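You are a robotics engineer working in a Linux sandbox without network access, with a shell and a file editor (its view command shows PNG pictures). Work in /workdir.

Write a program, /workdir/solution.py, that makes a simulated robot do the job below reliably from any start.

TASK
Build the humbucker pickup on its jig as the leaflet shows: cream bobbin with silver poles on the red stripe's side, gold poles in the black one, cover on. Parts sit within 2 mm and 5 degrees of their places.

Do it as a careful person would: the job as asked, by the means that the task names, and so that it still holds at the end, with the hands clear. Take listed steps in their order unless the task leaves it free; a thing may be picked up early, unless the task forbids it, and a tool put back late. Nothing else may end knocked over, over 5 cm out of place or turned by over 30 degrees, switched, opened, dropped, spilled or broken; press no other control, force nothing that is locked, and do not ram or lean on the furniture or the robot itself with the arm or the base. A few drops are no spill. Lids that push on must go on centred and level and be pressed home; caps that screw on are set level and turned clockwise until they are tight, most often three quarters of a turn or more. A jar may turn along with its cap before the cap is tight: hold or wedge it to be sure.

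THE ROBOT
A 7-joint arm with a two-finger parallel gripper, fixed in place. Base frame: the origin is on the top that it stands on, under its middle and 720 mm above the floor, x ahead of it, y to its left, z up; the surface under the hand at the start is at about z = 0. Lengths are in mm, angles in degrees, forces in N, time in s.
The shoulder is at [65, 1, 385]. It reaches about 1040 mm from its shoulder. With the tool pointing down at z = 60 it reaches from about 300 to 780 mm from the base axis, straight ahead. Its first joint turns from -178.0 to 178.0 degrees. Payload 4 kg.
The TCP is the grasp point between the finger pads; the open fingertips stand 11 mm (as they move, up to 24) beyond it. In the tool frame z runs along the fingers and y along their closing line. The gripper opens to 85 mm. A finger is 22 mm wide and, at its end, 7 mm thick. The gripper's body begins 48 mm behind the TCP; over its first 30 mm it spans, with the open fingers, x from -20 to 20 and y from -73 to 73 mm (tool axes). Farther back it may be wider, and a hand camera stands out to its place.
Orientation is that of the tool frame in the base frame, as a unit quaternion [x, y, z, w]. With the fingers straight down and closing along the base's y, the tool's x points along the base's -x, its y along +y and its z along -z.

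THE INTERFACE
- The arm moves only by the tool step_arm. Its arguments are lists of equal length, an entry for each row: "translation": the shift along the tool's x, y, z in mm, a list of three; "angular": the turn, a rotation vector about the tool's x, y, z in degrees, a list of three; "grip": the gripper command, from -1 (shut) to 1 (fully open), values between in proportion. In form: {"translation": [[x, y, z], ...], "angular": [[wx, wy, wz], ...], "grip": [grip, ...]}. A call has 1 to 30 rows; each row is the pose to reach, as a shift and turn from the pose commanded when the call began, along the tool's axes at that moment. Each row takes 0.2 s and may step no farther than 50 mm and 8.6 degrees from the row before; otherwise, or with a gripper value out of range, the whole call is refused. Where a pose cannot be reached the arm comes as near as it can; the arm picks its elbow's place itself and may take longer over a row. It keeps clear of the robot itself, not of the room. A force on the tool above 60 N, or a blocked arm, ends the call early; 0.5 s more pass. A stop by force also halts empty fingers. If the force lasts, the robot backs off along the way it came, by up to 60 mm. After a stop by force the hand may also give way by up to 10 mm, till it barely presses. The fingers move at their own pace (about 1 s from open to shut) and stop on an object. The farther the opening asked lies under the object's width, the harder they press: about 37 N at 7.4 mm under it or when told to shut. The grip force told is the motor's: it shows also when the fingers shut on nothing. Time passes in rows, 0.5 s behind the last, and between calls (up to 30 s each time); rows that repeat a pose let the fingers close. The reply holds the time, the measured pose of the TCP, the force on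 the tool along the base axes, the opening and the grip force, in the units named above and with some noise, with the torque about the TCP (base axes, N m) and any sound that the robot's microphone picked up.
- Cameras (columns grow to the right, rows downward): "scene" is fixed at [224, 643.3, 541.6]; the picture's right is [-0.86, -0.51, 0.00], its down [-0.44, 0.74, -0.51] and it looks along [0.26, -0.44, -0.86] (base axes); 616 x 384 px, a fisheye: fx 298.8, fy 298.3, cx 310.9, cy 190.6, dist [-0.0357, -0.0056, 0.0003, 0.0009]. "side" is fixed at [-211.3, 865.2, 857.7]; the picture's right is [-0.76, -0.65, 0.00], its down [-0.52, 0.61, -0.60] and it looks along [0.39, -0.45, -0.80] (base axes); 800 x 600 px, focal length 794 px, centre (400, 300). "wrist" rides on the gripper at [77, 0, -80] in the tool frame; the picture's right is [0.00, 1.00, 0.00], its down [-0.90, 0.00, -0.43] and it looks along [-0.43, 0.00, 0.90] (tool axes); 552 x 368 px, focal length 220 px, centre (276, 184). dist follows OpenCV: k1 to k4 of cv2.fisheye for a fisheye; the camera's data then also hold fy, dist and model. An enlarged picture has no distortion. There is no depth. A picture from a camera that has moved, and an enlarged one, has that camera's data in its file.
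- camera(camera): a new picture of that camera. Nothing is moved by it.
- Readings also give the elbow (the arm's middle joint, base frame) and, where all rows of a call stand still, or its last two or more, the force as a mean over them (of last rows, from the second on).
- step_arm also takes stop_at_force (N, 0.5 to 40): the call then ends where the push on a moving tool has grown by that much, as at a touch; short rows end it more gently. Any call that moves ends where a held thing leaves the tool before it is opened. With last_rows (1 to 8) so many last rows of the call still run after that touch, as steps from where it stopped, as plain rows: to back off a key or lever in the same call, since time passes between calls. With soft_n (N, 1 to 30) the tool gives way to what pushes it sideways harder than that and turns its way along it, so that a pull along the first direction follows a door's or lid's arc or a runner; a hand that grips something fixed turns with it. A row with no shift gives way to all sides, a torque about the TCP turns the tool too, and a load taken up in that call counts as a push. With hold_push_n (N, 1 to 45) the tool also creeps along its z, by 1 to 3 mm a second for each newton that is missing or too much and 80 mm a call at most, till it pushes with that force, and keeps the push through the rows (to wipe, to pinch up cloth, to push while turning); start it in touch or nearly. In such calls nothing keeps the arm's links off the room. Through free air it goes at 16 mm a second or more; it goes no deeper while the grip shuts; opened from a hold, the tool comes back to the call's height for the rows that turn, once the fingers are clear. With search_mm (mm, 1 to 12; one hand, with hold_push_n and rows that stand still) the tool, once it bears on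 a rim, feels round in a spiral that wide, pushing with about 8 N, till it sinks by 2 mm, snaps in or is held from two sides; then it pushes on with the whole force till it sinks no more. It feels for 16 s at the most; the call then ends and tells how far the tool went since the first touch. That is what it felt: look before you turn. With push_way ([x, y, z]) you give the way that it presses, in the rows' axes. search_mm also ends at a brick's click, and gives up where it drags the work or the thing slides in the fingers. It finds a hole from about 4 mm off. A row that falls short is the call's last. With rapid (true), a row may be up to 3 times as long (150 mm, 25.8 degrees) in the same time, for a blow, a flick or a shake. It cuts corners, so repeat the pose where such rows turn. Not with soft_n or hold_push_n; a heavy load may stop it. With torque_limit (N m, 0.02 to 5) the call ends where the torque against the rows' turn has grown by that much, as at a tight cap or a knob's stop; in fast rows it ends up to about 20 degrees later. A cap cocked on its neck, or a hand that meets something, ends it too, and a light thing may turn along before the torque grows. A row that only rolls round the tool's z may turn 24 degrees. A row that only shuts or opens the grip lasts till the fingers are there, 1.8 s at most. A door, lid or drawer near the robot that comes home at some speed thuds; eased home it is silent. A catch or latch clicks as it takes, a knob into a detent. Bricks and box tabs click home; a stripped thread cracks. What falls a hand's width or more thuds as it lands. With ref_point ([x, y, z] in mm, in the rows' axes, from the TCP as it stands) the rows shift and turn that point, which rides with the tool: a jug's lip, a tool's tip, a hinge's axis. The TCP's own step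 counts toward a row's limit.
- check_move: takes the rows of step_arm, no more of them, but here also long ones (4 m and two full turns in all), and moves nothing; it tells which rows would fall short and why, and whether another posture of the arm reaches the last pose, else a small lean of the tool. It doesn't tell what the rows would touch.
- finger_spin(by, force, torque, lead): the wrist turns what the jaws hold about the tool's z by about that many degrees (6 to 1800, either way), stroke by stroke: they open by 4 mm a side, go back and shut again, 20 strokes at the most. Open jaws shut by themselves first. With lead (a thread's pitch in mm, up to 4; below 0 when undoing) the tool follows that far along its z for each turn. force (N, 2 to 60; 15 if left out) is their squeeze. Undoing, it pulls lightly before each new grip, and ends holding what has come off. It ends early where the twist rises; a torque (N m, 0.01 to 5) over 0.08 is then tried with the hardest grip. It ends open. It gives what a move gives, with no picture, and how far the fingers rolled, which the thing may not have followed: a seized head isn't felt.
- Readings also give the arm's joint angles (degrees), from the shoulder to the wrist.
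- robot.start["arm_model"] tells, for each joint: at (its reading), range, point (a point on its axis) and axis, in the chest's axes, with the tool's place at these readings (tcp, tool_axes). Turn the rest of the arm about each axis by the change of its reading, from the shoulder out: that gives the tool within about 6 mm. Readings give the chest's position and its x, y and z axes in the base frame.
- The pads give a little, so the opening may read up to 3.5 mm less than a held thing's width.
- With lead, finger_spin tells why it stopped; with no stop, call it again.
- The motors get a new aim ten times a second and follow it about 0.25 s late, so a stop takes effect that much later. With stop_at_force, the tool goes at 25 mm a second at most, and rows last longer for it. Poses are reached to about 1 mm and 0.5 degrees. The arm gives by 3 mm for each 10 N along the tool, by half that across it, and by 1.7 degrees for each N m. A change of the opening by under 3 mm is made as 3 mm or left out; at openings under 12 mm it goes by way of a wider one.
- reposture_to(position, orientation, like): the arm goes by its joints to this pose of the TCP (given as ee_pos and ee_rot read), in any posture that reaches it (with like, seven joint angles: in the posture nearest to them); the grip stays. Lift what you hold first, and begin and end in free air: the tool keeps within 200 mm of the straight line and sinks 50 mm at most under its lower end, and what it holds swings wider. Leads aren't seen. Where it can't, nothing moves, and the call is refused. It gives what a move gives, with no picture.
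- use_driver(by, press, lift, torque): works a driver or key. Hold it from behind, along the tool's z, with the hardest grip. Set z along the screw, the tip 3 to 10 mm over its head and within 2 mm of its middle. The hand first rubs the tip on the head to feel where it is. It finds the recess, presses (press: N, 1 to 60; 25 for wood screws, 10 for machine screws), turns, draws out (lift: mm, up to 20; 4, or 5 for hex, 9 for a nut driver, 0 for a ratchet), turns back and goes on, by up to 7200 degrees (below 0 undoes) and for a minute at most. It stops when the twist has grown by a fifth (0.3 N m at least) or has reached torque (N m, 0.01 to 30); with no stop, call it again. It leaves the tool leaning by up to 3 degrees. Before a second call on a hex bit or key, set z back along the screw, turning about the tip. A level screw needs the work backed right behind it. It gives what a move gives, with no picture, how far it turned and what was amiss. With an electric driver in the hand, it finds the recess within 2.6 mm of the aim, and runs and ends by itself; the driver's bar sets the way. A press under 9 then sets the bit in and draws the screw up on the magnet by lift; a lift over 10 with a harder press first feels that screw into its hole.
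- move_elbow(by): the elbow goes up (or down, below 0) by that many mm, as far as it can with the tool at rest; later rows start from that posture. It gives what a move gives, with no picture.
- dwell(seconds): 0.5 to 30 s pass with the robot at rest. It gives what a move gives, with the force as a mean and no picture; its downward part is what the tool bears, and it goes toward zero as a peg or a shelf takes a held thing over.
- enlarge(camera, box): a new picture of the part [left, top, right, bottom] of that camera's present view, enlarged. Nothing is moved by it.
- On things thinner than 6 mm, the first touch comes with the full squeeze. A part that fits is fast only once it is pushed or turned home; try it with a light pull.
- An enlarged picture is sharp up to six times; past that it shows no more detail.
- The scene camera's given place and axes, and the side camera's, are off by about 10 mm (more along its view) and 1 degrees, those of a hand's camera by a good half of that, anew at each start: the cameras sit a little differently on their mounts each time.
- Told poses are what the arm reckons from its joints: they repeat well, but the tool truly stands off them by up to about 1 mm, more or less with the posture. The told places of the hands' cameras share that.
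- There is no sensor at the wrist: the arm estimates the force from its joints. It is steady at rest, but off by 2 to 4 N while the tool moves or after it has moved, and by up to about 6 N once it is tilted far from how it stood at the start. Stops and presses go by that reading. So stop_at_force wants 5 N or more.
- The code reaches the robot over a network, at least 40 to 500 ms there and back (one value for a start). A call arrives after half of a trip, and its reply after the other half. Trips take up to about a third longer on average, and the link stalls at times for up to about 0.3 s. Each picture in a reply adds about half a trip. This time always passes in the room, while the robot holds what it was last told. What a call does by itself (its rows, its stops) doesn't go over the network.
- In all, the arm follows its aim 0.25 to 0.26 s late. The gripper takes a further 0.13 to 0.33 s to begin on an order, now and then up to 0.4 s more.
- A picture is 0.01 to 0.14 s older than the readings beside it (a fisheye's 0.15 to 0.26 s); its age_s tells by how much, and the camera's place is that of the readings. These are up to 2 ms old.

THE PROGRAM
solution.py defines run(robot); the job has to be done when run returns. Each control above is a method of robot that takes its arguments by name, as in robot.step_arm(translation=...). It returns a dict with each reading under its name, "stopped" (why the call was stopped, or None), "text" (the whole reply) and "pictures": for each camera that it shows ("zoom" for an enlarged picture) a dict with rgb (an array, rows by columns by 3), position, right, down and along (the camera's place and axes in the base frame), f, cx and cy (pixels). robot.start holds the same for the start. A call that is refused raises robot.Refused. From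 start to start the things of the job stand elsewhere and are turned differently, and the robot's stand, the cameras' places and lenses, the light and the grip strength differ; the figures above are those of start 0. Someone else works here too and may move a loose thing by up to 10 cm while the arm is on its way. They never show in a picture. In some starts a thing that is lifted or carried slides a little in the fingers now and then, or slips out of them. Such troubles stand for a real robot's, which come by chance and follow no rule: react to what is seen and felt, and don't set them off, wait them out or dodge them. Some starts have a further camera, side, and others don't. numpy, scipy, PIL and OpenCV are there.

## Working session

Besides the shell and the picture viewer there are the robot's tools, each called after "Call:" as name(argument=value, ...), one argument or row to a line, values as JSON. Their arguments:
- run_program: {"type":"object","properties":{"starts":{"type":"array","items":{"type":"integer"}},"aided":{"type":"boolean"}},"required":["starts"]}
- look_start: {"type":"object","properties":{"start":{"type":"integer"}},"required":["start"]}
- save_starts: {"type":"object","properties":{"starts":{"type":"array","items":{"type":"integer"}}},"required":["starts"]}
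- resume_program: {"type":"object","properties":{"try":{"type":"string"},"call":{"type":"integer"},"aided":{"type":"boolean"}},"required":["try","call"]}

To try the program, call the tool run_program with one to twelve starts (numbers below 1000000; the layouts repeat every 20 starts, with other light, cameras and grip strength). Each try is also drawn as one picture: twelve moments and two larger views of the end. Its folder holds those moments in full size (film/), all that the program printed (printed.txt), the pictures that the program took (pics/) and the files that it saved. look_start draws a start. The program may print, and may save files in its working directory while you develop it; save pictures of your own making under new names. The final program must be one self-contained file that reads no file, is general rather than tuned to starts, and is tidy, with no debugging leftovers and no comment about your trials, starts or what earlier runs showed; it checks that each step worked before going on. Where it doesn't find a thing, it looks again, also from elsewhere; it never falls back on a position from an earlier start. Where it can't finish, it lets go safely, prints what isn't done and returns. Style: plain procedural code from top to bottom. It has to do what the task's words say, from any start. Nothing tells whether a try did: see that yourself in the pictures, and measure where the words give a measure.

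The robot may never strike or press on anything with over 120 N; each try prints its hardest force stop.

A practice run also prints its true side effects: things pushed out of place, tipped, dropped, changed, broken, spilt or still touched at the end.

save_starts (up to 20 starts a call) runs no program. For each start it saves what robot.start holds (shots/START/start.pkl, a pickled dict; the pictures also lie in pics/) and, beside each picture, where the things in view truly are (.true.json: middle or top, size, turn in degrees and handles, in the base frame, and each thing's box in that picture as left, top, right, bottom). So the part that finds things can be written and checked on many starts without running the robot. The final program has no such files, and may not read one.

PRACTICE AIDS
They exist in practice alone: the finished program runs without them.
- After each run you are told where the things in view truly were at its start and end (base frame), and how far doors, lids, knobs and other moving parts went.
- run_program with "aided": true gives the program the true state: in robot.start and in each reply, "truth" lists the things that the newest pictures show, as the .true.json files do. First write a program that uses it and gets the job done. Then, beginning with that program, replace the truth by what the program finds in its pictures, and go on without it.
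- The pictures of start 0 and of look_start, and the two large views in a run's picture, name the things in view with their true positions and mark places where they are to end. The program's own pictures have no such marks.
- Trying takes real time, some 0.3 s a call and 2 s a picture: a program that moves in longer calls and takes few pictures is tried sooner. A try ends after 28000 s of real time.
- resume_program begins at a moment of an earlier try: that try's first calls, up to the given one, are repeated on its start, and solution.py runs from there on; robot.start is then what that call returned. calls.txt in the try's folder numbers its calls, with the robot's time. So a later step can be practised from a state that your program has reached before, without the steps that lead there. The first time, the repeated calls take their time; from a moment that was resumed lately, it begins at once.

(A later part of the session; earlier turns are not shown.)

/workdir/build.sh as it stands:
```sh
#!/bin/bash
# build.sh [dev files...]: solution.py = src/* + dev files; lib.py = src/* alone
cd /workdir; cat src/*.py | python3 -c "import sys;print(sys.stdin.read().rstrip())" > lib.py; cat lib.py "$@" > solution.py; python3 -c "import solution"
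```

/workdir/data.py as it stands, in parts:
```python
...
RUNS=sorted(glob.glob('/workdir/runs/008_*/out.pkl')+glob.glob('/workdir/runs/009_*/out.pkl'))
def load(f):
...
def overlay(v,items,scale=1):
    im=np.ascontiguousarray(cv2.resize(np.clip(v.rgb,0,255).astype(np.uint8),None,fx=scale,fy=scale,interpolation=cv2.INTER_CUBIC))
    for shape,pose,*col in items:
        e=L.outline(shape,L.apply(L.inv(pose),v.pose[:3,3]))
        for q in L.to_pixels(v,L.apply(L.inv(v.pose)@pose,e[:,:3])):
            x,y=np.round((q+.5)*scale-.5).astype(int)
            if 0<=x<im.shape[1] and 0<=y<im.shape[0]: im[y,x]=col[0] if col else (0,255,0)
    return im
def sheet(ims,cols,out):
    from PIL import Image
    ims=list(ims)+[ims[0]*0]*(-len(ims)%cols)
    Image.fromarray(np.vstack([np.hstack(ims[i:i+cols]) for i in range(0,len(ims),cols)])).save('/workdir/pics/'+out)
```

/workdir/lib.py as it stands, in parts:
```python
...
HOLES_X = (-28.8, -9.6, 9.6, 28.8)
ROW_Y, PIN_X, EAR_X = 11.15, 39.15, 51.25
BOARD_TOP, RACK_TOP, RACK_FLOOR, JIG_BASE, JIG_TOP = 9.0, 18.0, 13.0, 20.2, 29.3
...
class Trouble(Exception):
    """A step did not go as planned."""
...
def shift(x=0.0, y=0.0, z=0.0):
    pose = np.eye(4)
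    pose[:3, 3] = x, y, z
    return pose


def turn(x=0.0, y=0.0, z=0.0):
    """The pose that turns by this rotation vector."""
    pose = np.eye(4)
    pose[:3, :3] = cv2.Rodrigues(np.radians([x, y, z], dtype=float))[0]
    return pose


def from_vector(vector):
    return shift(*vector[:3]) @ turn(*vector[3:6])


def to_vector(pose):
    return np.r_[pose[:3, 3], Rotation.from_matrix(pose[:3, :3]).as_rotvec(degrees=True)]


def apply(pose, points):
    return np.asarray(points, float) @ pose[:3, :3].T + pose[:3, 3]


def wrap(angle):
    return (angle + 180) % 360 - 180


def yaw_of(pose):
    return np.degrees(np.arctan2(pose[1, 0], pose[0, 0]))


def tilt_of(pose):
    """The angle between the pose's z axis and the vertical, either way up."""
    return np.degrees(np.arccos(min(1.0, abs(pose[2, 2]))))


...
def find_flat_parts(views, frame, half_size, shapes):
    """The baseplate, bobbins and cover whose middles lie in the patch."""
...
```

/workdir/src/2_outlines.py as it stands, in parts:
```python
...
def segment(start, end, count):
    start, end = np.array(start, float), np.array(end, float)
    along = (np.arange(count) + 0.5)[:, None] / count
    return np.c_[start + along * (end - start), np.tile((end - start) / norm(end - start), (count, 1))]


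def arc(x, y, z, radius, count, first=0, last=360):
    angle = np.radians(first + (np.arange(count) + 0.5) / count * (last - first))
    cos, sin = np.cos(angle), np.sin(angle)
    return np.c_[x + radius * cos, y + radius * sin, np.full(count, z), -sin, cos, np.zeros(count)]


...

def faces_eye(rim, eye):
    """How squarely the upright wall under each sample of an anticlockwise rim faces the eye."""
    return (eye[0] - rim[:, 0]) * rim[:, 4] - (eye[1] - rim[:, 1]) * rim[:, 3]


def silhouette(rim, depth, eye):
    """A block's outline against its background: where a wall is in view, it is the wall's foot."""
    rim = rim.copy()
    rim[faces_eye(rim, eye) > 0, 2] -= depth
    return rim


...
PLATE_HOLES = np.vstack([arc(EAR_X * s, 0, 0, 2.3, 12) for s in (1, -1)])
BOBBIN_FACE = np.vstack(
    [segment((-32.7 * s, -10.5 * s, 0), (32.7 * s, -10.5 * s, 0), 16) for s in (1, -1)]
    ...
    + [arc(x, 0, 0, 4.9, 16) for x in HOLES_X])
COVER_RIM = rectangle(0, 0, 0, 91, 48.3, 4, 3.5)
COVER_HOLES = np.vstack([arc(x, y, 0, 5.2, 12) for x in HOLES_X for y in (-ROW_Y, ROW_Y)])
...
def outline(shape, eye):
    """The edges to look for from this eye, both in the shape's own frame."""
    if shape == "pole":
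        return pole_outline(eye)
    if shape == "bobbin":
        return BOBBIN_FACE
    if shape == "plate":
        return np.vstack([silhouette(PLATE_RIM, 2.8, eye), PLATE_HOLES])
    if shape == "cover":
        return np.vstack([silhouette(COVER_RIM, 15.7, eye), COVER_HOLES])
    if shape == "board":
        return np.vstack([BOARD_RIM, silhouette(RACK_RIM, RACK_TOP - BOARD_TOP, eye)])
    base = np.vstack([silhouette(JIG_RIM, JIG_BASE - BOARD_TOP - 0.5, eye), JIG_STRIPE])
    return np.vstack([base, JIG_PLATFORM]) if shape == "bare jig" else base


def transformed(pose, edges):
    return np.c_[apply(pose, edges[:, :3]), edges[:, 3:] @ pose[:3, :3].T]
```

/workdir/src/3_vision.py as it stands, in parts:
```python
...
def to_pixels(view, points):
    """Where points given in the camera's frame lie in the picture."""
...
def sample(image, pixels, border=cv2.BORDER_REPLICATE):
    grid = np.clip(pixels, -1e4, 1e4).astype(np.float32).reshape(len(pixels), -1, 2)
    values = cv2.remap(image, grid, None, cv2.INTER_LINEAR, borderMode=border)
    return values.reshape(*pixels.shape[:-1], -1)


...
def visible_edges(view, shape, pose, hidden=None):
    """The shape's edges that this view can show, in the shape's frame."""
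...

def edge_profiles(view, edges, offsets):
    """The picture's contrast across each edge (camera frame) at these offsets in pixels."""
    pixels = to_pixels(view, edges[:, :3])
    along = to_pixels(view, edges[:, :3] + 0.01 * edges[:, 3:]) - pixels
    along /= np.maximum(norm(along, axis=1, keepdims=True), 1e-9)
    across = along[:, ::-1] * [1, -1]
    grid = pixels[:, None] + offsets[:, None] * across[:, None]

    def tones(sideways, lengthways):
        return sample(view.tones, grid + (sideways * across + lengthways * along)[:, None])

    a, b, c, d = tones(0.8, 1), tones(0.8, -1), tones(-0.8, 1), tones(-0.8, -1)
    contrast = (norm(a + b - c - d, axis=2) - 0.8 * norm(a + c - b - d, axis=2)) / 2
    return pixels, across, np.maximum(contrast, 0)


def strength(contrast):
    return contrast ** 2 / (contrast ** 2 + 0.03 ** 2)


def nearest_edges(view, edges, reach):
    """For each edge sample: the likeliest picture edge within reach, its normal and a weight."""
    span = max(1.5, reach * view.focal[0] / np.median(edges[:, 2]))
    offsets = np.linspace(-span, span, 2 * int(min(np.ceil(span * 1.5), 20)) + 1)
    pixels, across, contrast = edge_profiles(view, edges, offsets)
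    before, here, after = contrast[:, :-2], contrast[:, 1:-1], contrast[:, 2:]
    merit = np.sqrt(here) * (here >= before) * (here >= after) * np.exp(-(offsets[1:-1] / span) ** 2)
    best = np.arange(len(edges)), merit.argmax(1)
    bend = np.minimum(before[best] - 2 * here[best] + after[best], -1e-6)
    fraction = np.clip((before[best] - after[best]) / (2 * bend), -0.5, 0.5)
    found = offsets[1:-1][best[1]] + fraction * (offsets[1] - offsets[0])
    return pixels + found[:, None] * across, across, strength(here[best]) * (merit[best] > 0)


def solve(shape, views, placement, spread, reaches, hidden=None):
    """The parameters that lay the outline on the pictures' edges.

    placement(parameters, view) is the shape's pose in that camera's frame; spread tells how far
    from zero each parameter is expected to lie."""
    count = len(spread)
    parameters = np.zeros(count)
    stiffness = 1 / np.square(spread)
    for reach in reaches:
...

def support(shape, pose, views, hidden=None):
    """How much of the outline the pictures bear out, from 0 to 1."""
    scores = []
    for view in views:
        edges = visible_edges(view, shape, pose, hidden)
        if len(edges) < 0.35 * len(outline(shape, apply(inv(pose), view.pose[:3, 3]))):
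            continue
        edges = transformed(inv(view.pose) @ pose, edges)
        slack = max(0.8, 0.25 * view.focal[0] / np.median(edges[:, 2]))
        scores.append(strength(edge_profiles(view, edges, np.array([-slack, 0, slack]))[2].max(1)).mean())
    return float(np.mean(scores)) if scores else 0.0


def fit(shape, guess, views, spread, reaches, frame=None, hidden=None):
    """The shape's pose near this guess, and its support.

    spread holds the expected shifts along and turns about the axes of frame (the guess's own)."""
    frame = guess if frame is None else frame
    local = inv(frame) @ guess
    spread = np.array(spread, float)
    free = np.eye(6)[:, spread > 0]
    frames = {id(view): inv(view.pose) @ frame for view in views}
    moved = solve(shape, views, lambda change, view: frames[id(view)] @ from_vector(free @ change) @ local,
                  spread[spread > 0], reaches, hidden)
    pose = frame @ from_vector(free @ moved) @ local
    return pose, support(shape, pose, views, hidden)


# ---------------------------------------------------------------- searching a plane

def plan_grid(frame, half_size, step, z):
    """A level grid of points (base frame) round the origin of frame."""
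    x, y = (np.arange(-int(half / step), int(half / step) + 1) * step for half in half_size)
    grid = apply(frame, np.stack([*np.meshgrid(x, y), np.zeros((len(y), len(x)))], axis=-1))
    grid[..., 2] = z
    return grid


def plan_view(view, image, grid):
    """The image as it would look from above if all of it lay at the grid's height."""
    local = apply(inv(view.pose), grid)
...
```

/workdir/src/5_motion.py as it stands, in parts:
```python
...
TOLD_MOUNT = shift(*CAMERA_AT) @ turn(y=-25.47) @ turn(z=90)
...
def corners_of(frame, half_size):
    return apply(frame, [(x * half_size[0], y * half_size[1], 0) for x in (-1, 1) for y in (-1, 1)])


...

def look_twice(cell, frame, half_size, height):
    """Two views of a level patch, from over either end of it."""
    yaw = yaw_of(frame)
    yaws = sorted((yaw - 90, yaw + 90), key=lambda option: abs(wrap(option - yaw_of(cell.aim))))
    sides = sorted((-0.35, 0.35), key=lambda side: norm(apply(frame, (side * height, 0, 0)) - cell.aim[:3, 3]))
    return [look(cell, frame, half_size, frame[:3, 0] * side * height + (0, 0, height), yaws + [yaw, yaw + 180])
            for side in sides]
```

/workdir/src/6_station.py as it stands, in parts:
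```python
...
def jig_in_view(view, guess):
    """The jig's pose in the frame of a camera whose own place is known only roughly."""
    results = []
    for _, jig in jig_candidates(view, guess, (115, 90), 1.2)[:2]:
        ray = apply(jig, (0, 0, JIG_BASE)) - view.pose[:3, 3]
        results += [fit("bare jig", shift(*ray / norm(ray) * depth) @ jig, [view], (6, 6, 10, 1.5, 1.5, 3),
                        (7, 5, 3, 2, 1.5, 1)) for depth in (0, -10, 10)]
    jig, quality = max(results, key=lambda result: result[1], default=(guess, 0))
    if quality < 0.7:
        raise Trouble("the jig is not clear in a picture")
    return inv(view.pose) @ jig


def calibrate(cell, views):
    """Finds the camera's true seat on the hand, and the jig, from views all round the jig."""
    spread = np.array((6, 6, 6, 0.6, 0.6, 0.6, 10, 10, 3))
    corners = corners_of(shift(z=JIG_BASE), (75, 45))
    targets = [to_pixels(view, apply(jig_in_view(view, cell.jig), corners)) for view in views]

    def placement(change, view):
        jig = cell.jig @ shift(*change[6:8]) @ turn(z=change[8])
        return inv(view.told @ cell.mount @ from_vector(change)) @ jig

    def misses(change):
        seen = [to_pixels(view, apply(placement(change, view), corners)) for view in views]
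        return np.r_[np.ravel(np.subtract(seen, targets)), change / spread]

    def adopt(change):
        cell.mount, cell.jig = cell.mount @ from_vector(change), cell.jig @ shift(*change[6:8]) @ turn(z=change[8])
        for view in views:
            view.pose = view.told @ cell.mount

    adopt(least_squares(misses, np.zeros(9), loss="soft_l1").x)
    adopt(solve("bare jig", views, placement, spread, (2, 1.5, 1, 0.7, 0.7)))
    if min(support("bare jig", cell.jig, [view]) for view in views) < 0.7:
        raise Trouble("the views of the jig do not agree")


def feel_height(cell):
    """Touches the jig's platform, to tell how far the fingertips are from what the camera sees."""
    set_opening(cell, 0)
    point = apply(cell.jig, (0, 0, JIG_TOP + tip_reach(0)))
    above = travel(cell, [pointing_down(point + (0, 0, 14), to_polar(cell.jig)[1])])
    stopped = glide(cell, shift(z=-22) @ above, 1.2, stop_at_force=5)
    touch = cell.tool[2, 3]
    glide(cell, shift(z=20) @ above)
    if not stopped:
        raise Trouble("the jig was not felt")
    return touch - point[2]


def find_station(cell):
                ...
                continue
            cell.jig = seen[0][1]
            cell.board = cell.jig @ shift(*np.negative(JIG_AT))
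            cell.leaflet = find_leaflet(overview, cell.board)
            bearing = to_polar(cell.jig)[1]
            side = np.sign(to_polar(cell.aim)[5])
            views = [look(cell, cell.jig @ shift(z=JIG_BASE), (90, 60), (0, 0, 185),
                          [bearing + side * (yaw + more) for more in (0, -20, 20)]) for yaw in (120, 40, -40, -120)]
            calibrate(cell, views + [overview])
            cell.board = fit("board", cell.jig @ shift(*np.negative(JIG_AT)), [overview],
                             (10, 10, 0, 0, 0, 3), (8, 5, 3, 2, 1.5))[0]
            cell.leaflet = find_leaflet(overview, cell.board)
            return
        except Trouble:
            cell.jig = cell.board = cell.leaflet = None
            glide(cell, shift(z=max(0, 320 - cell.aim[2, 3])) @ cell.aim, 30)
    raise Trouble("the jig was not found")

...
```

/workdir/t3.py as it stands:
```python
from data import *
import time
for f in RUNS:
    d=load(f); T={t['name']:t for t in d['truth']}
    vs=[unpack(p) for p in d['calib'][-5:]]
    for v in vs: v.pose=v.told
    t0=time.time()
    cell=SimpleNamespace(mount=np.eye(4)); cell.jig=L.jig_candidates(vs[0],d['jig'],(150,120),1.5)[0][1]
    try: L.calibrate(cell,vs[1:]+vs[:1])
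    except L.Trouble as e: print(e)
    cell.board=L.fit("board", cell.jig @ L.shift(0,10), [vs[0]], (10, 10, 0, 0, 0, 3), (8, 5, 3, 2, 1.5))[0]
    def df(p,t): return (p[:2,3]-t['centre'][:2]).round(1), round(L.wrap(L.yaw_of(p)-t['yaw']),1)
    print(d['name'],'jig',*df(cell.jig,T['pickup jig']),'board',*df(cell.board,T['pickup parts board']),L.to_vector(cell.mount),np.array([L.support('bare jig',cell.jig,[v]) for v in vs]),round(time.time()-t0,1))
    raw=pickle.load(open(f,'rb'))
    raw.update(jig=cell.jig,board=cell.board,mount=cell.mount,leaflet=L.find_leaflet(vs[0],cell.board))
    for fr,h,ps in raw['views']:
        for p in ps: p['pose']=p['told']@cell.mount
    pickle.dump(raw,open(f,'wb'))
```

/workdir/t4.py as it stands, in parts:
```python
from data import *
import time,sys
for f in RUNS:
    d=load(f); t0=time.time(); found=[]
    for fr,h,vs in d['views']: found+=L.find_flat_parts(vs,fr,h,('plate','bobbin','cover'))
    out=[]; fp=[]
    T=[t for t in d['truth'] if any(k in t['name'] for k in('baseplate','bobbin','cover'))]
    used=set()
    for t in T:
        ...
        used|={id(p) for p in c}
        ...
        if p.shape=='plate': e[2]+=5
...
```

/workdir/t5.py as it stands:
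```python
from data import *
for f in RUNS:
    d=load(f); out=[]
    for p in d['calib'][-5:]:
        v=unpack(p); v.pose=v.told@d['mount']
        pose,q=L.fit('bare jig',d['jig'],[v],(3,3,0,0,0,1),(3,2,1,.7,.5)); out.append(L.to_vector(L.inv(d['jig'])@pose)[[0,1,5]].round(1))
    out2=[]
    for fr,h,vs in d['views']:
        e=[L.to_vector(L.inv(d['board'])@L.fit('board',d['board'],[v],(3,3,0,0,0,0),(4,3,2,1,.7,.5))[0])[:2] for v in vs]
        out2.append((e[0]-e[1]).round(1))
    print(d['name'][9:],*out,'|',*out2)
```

```bash
cd /workdir && python3 - <<'E'
p='src/6_station.py'; s=open(p).read()
a=s.index('def calibrate'); b=s.index('def feel_height')
s=s[:a]+'''def calibrate(cell, views):
    """Finds the camera's true seat on the hand, and the jig, from views all round the jig."""
    corners = corners_of(shift(z=JIG_BASE), (75, 45))
    rays = [apply(jig_in_view(view, cell.jig), corners) for view in views]

    def poses(change):
        return cell.mount @ from_vector(change), cell.jig @ shift(*change[6:8]) @ turn(z=change[8])

    def misses(change):
        mount, jig = poses(change)
        seen = [apply(inv(view.told @ mount) @ jig, corners) for view in views]
        off = [(a / a[:, 2:] - b / b[:, 2:])[:, :2] * b[:, 2:] for a, b in zip(seen, rays)]
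        return np.r_[np.ravel(off), change[:6] / (6, 6, 8, 0.6, 0.6, 0.6)]

    result = least_squares(misses, np.zeros(9))
    if np.abs(result.fun[:-6]).max() > 3.5:
        raise Trouble("the views of the jig do not agree")
    cell.mount, cell.jig = poses(result.x)
    for view in views:
        view.pose = view.told @ cell.mount


'''+s[b:]
s=s.replace('''            calibrate(cell, views + [overview])
''','''            views += look_twice(cell, cell.jig @ shift(z=JIG_BASE), (90, 60), 240, 0.7)
            calibrate(cell, views + [overview])
''')
open(p,'w').write(s)
p='src/5_motion.py'; s=open(p).read()
s=s.replace("def look_twice(cell, frame, half_size, height):","def look_twice(cell, frame, half_size, height, slant=0.35):").replace("sorted((-0.35, 0.35), key","sorted((-slant, slant), key")
open(p,'w').write(s)

p='src/3_vision.py'; s=open(p).read()
a=s.index('def edge_profiles'); b=s.index('def nearest_edges')
s=s[:a]+'''def edge_profiles(view, edges, offsets):
    """The picture's contrast across and along each edge (camera frame) at these offsets in pixels."""
    pixels = to_pixels(view, edges[:, :3])
    along = to_pixels(view, edges[:, :3] + 0.01 * edges[:, 3:]) - pixels
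    along /= np.maximum(norm(along, axis=1, keepdims=True), 1e-9)
    across = along[:, ::-1] * [1, -1]
    grid = pixels[:, None] + offsets[:, None] * across[:, None]

    def tones(sideways, lengthways):
        return sample(view.tones, grid + (sideways * across + lengthways * along)[:, None])

    a, b, c, d = tones(0.8, 1), tones(0.8, -1), tones(-0.8, 1), tones(-0.8, -1)
    return pixels, across, norm(a + b - c - d, axis=2) / 2, 0.8 * norm(a + c - b - d, axis=2) / 2


'''+s[b:]
s=s.replace('''    pixels, across, contrast = edge_profiles(view, edges, offsets)
''','''    pixels, across, crosswise, lengthwise = edge_profiles(view, edges, offsets)
    contrast = np.maximum(crosswise - lengthwise, 0)
''')
s=s.replace('''    return pixels + found[:, None] * across, across, strength(here[best]) * (merit[best] > 0)''','''    weight = here[best] ** 2 / (here[best] ** 2 + 0.03 ** 2) * (merit[best] > 0)
    return pixels + found[:, None] * across, across, weight''')
a=s.index('def solve'); b=s.index('# ---------------------------------------------------------------- searching a plane')
s=s[:a]+'''def support(shape, pose, views, hidden=None):
    """How much of the outline the pictures bear out: 0 for chance, 1 for all of it."""
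    scores = []
    for view in views:
        edges = visible_edges(view, shape, pose, hidden)
        if len(edges) < 0.35 * len(outline(shape, apply(inv(pose), view.pose[:3, 3]))):
            continue
        edges = transformed(inv(view.pose) @ pose, edges)
        slack = max(0.7, 0.25 * view.focal[0] / np.median(edges[:, 2]))
        crosswise, lengthwise = (np.square(contrast).mean(1) for contrast in
                                 edge_profiles(view, edges, np.array([-slack, 0, slack]))[2:])
        scores.append(np.mean((crosswise - lengthwise) / (crosswise + lengthwise + 0.04 ** 2)))
    return float(np.mean(scores)) if scores else 0.0


def fit(shape, guess, views, spread, reaches, frame=None, hidden=None):
    """The pose near this guess that lays the shape's outline on the pictures' edges, and its support.

    spread holds the expected shifts along and turns about the axes of frame (the guess's own);
    reaches tells, round by round, how far from the outline an edge is looked for."""
    frame = guess if frame is None else frame
    local = inv(frame) @ guess
    steps = np.diag(spread)[np.array(spread) > 0]
    change = np.zeros(len(steps))
    for reach in reaches:
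        poses = np.array([frame @ from_vector(nudged @ steps) @ local
                          for nudged in [change, *(change + 0.01 * np.eye(len(steps)))]])
        errors, slopes, weights = [], [], []
        for view in views:
            edges = visible_edges(view, shape, poses[0], hidden)
            if len(edges) < 8:
                continue
            seen_at = inv(view.pose) @ poses
            targets, across, weight = nearest_edges(view, transformed(seen_at[0], edges), reach)
            points = edges[:, :3] @ seen_at[:, :3, :3].transpose(0, 2, 1) + seen_at[:, None, :3, 3]
            misses = ((to_pixels(view, points) - targets) * across).sum(2) * points[0, :, 2] / view.focal[0]
            errors.append(misses[0])
            slopes.append((misses[1:] - misses[0]).T / 0.01)
            weights.append(weight)
        if not errors:
            break
        errors, slopes, weights = np.concatenate(errors), np.vstack(slopes), np.concatenate(weights)
        step = np.zeros(len(steps))
        for width in (reach, 0.7 * reach, 0.5 * reach, 0.5 * reach):
            trust = weights / (1 + ((errors + slopes @ step) / width) ** 2) ** 2 / (0.3 + 0.5 * reach) ** 2
            step = -np.linalg.solve(slopes.T @ (trust[:, None] * slopes) + np.eye(len(steps)),
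                                    slopes.T @ (trust * errors) + change)
        change = change + step
    pose = frame @ from_vector(change @ steps) @ local
    return pose, support(shape, pose, views, hidden)


'''+s[b:]
open(p,'w').write(s)
p='src/2_outlines.py'; s=open(p).read()
a=s.index('BOBBIN_FACE = '); b=s.index('COVER_RIM =')
s=s[:a]+'''BOBBIN_RIM = np.vstack([segment((-32.7 * s, -10.5 * s, 0), (32.7 * s, -10.5 * s, 0), 16) for s in (1, -1)]
                       + [arc(32.7 * s, 0, 0, 10.5, 12, -90 * s, 180 - 90 * s) for s in (1, -1)])
BOBBIN_FACE = np.vstack([BOBBIN_RIM] + [arc(PIN_X * s, 0, 0, 1.75, 8) for s in (1, -1)]
                        + [arc(x, 0, 0, 4.9, 16) for x in HOLES_X])
'''+s[b:]
s=s.replace('''        return BOBBIN_FACE
''','''        foot = silhouette(BOBBIN_RIM[faces_eye(BOBBIN_RIM, eye) > 0.1 * eye[2]], 14.0, eye)
        return np.vstack([BOBBIN_FACE, foot])
''')
open(p,'w').write(s)
p='src/6_station.py'; s=open(p).read()
s=s.replace("if quality < 0.7:","if quality < 0.5:")
open(p,'w').write(s)
E
./build.sh; python3 - <<'E'
s=open('t3.py').read()
s=s.replace("    cell.board=L.fit","    e=L.wrap(L.yaw_of(cell.jig)-T['pickup jig']['yaw']); cell.mount=L.inv(L.TOLD_MOUNT)@L.turn(z=e*0.8)@L.TOLD_MOUNT@cell.mount; cell.jig=cell.jig@L.turn(z=-e*0.8)\n    for v in vs: v.pose=v.told@cell.mount\n    cell.board=L.fit")
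open('t3.py','w').write(s)
E
python3 t3.py; python3 t5.py | tail -11|head -3; python3 t4.py
```

```text
008_start13 jig [-1.2 -1.3] -0.0 board [-2.4 -0.8] -0.1 [ 1.97 -3.91  5.75  0.07  0.08 -0.03] [0.95 0.95 0.93 0.96 0.89] 1.1
008_start19 jig [ 0.  -0.2] -0.1 board [-1.3  0.4] -0.1 [-6.13 -3.2   6.38 -0.09 -0.6   0.01] [0.94 0.94 0.96 0.97 0.96] 1.1
008_start5 jig [-0.1 -1. ] 0.1 board [ 0.2 -1.1] 0.1 [ 2.28 -2.19 -6.15  0.49  0.21  0.4 ] [0.91 0.95 0.94 0.94 0.94] 1.1
009_start21 jig [1.  0.4] 0.1 board [1.7 1.3] -0.0 [-3.66  2.17 -4.49 -0.39 -0.22  0.35] [0.92 0.94 0.94 0.95 0.95] 1.1
009_start22 jig [-0.3 -1. ] -0.1 board [-1.1 -0.7] -0.1 [-0.2   5.42 -9.07  0.11  0.53 -0.01] [0.94 0.95 0.93 0.95 0.95] 1.0
009_start23 jig [-0.8  1.2] 0.2 board [-0.8  3.2] 0.1 [ 1.36  1.93 -3.68 -0.66 -0.13  0.25] [0.94 0.95 0.9  0.93 0.86] 1.0
009_start24 jig [0.5 0.4] -0.0 board [0.6 0.9] -0.0 [-4.67  1.38 -5.18  0.84  0.36 -0.37] [0.93 0.94 0.93 0.94 0.94] 1.0
009_start26 jig [0.4 0.3] -0.0 board [0.2 0.3] -0.1 [  2.02   2.27 -13.41   0.09  -0.03  -0.13] [0.94 0.95 0.95 0.95 0.96] 1.1
009_start27 jig [ 0.3 -0.8] 0.1 board [ 0.8 -1.2] 0.0 [ 1.99 -3.91  9.3  -0.43  0.14  0.12] [0.93 0.95 0.93 0.95 0.94] 1.1
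009_start28 jig [0.  0.3] 0.1 board [-0.3  0.2] 0.1 [ 0.89 -2.1   0.79  0.06  0.18  0.28] [0.91 0.95 0.9  0.94 0.95] 1.1
009_start29 jig [-0.2 -0.9] 0.1 board [-0.  -1.9] 0.0 [ 2.69  3.84 12.49 -0.4  -0.13  0.5 ] [0.93 0.96 0.92 0.94 0.95] 1.1
009_start32 jig [-1.2 -0.6] 0.0 board [-1.1 -0.2] -0.1 [-1.02 -3.69 -6.12  0.32 -0.2   0.04] [0.92 0.95 0.92 0.94 0.95] 1.0
009_start35 jig [0.7 0.1] 0.0 board [-0.3  0.5] -0.1 [-9.8  -6.14  2.06 -0.14  0.16 -0.06] [0.93 0.93 0.94 0.95 0.95] 1.1
009_start37 jig [0.2 0. ] 0.0 board [1.7 0.1] 0.0 [-0.4   5.56 -1.15 -0.49  0.13  0.38] [0.92 0.94 0.95 0.94 0.93] 1.0
009_start38 jig [-0.4 -1.1] 0.1 board [-0.1 -1.4] 0.0 [ 4.16  3.03  4.68 -0.63 -0.06  0.43] [0.92 0.96 0.9  0.93 0.95] 1.0
22 [ 0.3 -0.1 -0. ] [-0.5  0.1 -0.1] [0.1 0.3 0.1] [ 0.3 -0.2 -0. ] [ 0.2 -0.2  0. ] | [ 0.9 -0.7] [-0.3  0.3] [-0.5  0.6] [-0.3 -0.6] [ 0.8 -0.5] [ 0.2 -0.8]
23 [-0.6  0.1 -0. ] [ 0.3  0.  -0.2] [ 0.5  0.2 -0.4] [-0.  -0.8 -0.2] [-1.4  0.2 -0.2] | [-0.3  0.3] [-0.8 -0.2] [-0.  -0.3] [-2.1  0.8] [1.4 0.5] [-0.9 -0.2]
24 [ 0.3 -0.2  0. ] [-0.2  0.5  0.1] [-0.4  0.6 -0. ] [-0.2  0.2 -0.1] [ 0.  -0.1 -0.1] | [0.8 0.9] [-2.5  1.2] [-0.5 -0.1] [0.4 0.2] [ 1.9 -0.7] [ 0.3 -0.6]
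start13 basep q0.94 s0.38 [-3. -2. -2.] t1/0 | cream q0.94 s0.79 [-1. -1.  1.] t0/0 | black q0.93 s0.72 [-1. -1.  1.] t1/0 | cover q0.92 s0.76 [-1. -1.  1.] t1/0 FP 78 [(0.61, 'cover'), (0.6, 'cover'), (0.6, 'cover')] 13
start19 basep q0.87 s0.72 [-1. -0. -1.] t0/0 | cream q0.95 s0.79 [-0.  1. -0.] t9/0 | black q0.92 s0.56 [-1. -1.  0.] t16/19 | cover q0.91 s0.76 [-0. -0.  1.] t0/0 FP 64 [(0.61, 'cover'), (0.61, 'cover'), (0.59, 'cover')] 11
start5 basep q0.94 s0.75 [ 1. -1.  0.] t0/0 | cream q0.92 s0.80 [-1. -1. -0.] t9/0 | black q0.90 s0.45 [-0. -1.  1.] t28/31 | cover q0.92 s0.27 [ 0. -0.  0.] t1/0 FP 66 [(0.59, 'cover'), (0.59, 'cover'), (0.59, 'cover')] 12
start21 basep q0.91 s0.76 [ 1.  1. -1.] t1/0 | cream q0.91 s0.55 [2. 2. 2.] t12/0 | black q0.94 s0.78 [ 2.  1. -0.] t3/0 | cover q0.90 s0.70 [0. 2. 0.] t2/0 FP 78 [(0.78, 'bobbin'), (0.77, 'cover'), (0.74, 'cover')] 12
start22 basep q0.92 s0.77 [-1. -1. -0.] t1/0 | cream q0.93 s0.80 [-0. -1.  0.] t7/0 | black q0.90 s0.73 [-0. -0.  1.] t1/0 | cover q0.93 s0.79 [-0. -1.  0.] t1/0 FP 82 [(0.62, 'cover'), (0.62, 'cover'), (0.62, 'cover')] 13
start23 basep q0.75 s0.59 [ 1.  1. -2.] t3/0 | cream q0.91 s0.78 [-1.  2. -0.] t9/0 | black q0.90 s0.77 [-1.  1.  1.] t2/0 | cover q0.92 s0.81 [0. 1. 1.] t3/0 FP 84 [(0.62, 'cover'), (0.62, 'cover'), (0.61, 'cover')] 13
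start24 basep q0.92 s0.74 [ 1.  1. -1.] t2/0 | cream q0.93 s0.76 [ 0. -1.  2.] t10/0 | black q0.88 s0.72 [ 2. -0.  0.] t1/0 | cover q0.92 s0.27 [2. 1. 0.] t2/0 FP 77 [(0.69, 'bobbin'), (0.57, 'bobbin'), (0.57, 'bobbin')] 12
start26 basep q0.95 s0.78 [ 1. -0. -0.] t1/0 | cream q0.95 s0.81 [ 0.  1. -0.] t9/0 | black q0.93 s0.74 [ 1. -0. -0.] t1/0 | cover q0.88 s0.66 [ 1. -0.  0.] t15/15 FP 73 [(0.57, 'cover'), (0.57, 'cover'), (0.57, 'cover')] 12
start27 basep q0.95 s0.79 [ 1. -1. -1.] t0/0 | cream q0.91 s0.81 [ 1. -1.  1.] t4/0 | black q0.91 s0.73 [ 1. -1.  0.] t1/0 | cover q0.96 s0.85 [ 1. -1.  0.] t1/0 FP 81 [(0.63, 'cover'), (0.63, 'cover'), (0.61, 'cover')] 13
start28 basep q0.90 s0.77 [ 0. -0. -1.] t1/0 | cream q0.91 s0.81 [-1.  1. -1.] t11/0 | black q0.89 s0.59 [ 1. -0.  0.] t13/15 | cover q0.90 s0.84 [1. 0. 1.] t1/0 FP 72 [(0.59, 'cover'), (0.59, 'cover'), (0.54, 'cover')] 12
start29 basep q0.96 s0.78 [ 0. -1. -0.] t1/0 | cream q0.93 s0.78 [-1. -1.  0.] t9/0 | black q0.93 s0.63 [ 0. -1.  1.] t19/21 | cover q0.90 s0.70 [ 1. -1. -0.] t0/0 FP 78 [(0.56, 'cover'), (0.56, 'cover'), (0.56, 'bobbin')] 12
start32 basep q0.92 s0.77 [-1. -0.  1.] t2/0 | cream q0.90 s0.80 [-2.  1. -1.] t9/0 | black q0.91 s0.78 [-1. -0.  1.] t1/0 | cover q0.90 s0.36 [-1. -0. -0.] t1/0 FP 78 [(0.61, 'cover'), (0.61, 'cover'), (0.58, 'cover')] 12
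start35 basep q0.91 s0.73 [-0.  0. -1.] t0/0 | cream q0.94 s0.79 [0. 1. 1.] t4/0 | black q0.94 s0.78 [1. 0. 0.] t1/0 | cover q0.88 s0.71 [1. 0. 0.] t1/0 FP 74 [(0.6, 'cover'), (0.6, 'cover'), (0.57, 'cover')] 12
start37 basep q0.87 s0.77 [-0.  1. -1.] t1/0 | cream q0.94 s0.79 [ 0. -0.  1.] t0/0 | black q0.89 s0.78 [-0.  0. -0.] t1/0 | cover q0.89 s0.69 [-0.  0.  0.] t1/0 FP 78 [(0.64, 'bobbin'), (0.64, 'bobbin'), (0.6, 'cover')] 12
start38 basep q0.95 s0.77 [ 0. -1. -0.] t0/0 | cream q0.93 s0.77 [-0. -1.  1.] t1/0 | black q0.89 s0.68 [-0. -1.  1.] t2/0 | cover q0.90 s0.52 [-0. -1.  0.] t1/0 FP 76 [(0.62, 'cover'), (0.62, 'cover'), (0.57, 'cover')] 12
```

```bash
cd /workdir && python3 - <<'E'
from data import *
ims=[]
for f in (RUNS[7],RUNS[1],RUNS[3]):
    d=load(f)
    for fr,h,vs in d['views']:
        for p in L.find_flat_parts(vs,fr,h,('bobbin','cover')):
            if (p.shape=='bobbin' and p.quality>0.75) or (p.shape=='cover' and 0.565<p.quality<0.8):
                for v in vs:
                    im=overlay(v,[(p.shape,p.pose)] if p.shape=='cover' else [(p.shape,p.pose)],2)
                    c=(L.to_pixels(v,L.apply(L.inv(v.pose),p.pose[:3,3]))*2)
                    im=cv2.getRectSubPix(im,(340,240),tuple(map(float,c))); cv2.putText(im,f'{p.quality:.2f} t{L.tilt_of(p.pose):.0f}',(2,12),0,.45,(255,255,255)); ims.append(im)
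print(len(ims)); sheet(ims[:20],4,'b.png')
E
```

```text
48
```

View /workdir/pics/b.png

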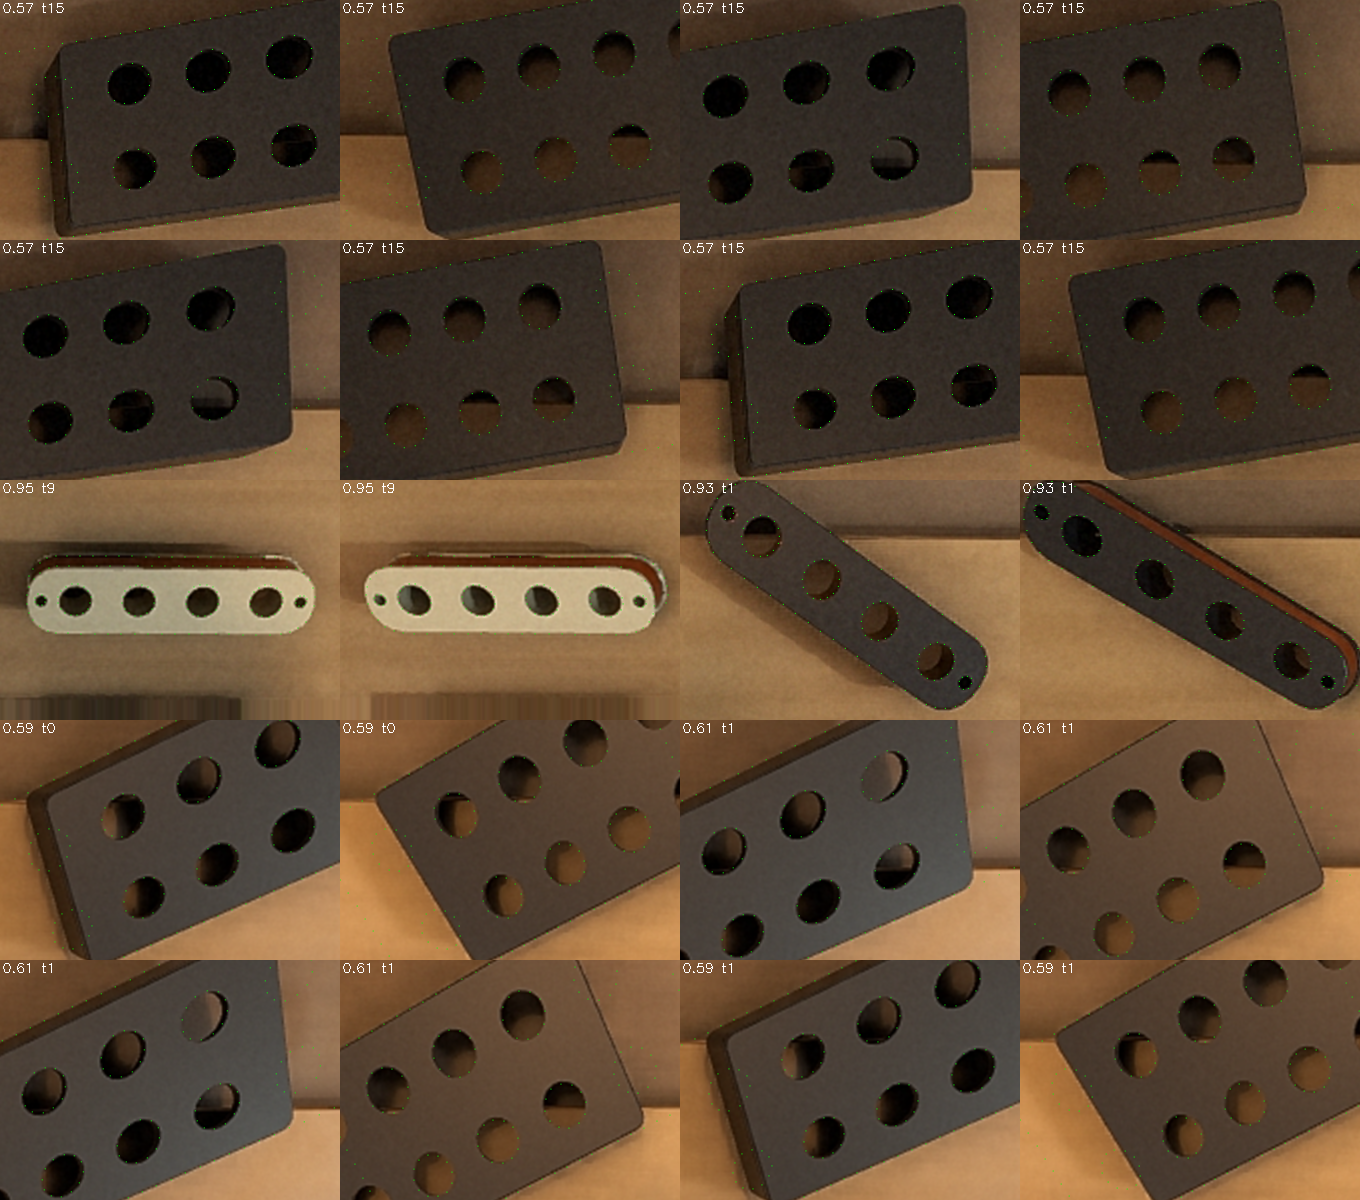

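```bash
cd /workdir && python3 - <<'E'
p='src/2_outlines.py'; s=open(p).read()
a=s.index('BOBBIN_RIM = '); b=s.index('COVER_RIM =')
s=s[:a]+'''BOBBIN_FACE = np.vstack([stadium(0, 10.5)] + [arc(PIN_X * s, 0, 0, 1.75, 8) for s in (1, -1)]
                        + [arc(x, 0, 0, 4.9, 16) for x in HOLES_X])
WINDING_FOOT = stadium(-12.8, 9.4)
'''+s[b:]
s=s.replace('''def faces_eye''','''def stadium(z, radius):
    return np.vstack([segment((-32.7 * s, -radius * s, z), (32.7 * s, -radius * s, z), 16) for s in (1, -1)]
                     + [arc(32.7 * s, 0, z, radius, 12, -90 * s, 180 - 90 * s) for s in (1, -1)])


def faces_eye''')
s=s.replace('''        foot = silhouette(BOBBIN_RIM[faces_eye(BOBBIN_RIM, eye) > 0.1 * eye[2]], 14.0, eye)
        return np.vstack([BOBBIN_FACE, foot])
''','''        return np.vstack([BOBBIN_FACE, WINDING_FOOT[faces_eye(WINDING_FOOT, eye) > 0.18 * eye[2]]])
''')
open(p,'w').write(s)
E
./build.sh; python3 - <<'E'
from data import *
items=[]
for f in RUNS:
    d=load(f)
    for t in d['truth']:
        if 'bobbin' in t['name'] and t['tilt']==0:
            c=np.array(t['centre'])
            fr,h,vs=min(d['views'],key=lambda e:np.abs(L.apply(L.inv(e[0]),c)[:2]/e[1]).max())
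            items.append((t['name'],vs,L.shift(c[0],c[1],23.2)@L.turn(z=t['yaw'])))
for r,z in ((9.0,-12.8),(9.4,-12.8),(9.8,-12.8),(9.4,-12),(9.0,-12),(10.1,-12.8)):
    L.WINDING_FOOT=L.stadium(z,r); res={'cream':[],'black':[]}
    for n,vs,g in items:
        pose,q=L.fit('bobbin',g,vs,(5,5,6,12,8,4),(4,3,2,1.5,1,.7))
        eye=L.apply(L.inv(pose),vs[0].pose[:3,3])
        res[n.split()[1]].append((L.to_vector(L.inv(g)@pose)[3]*np.sign(eye[1]),q))
    print(r,z,{k:(np.mean(v,0),np.std(v,0)) for k,v in res.items()})
E
```

```text
9.0 -12.8 {'cream': (array([-0.78,  0.95]), array([2.63, 0.01])), 'black': (array([3.06, 0.91]), array([2.95, 0.02]))}
9.4 -12.8 {'cream': (array([-2.79,  0.95]), array([2.5 , 0.01])), 'black': (array([2.25, 0.91]), array([2.71, 0.02]))}
9.8 -12.8 {'cream': (array([-3.13,  0.94]), array([3.39, 0.01])), 'black': (array([3.28, 0.91]), array([1.1 , 0.02]))}
9.4 -12 {'cream': (array([-1.72,  0.95]), array([1.85, 0.01])), 'black': (array([2.74, 0.91]), array([2.8 , 0.02]))}
9.0 -12 {'cream': (array([-1.09,  0.95]), array([3.55, 0.01])), 'black': (array([3.84, 0.9 ]), array([3.35, 0.02]))}
10.1 -12.8 {'cream': (array([-4.36,  0.94]), array([3.47, 0.01])), 'black': (array([2.16, 0.91]), array([1.01, 0.02]))}
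```

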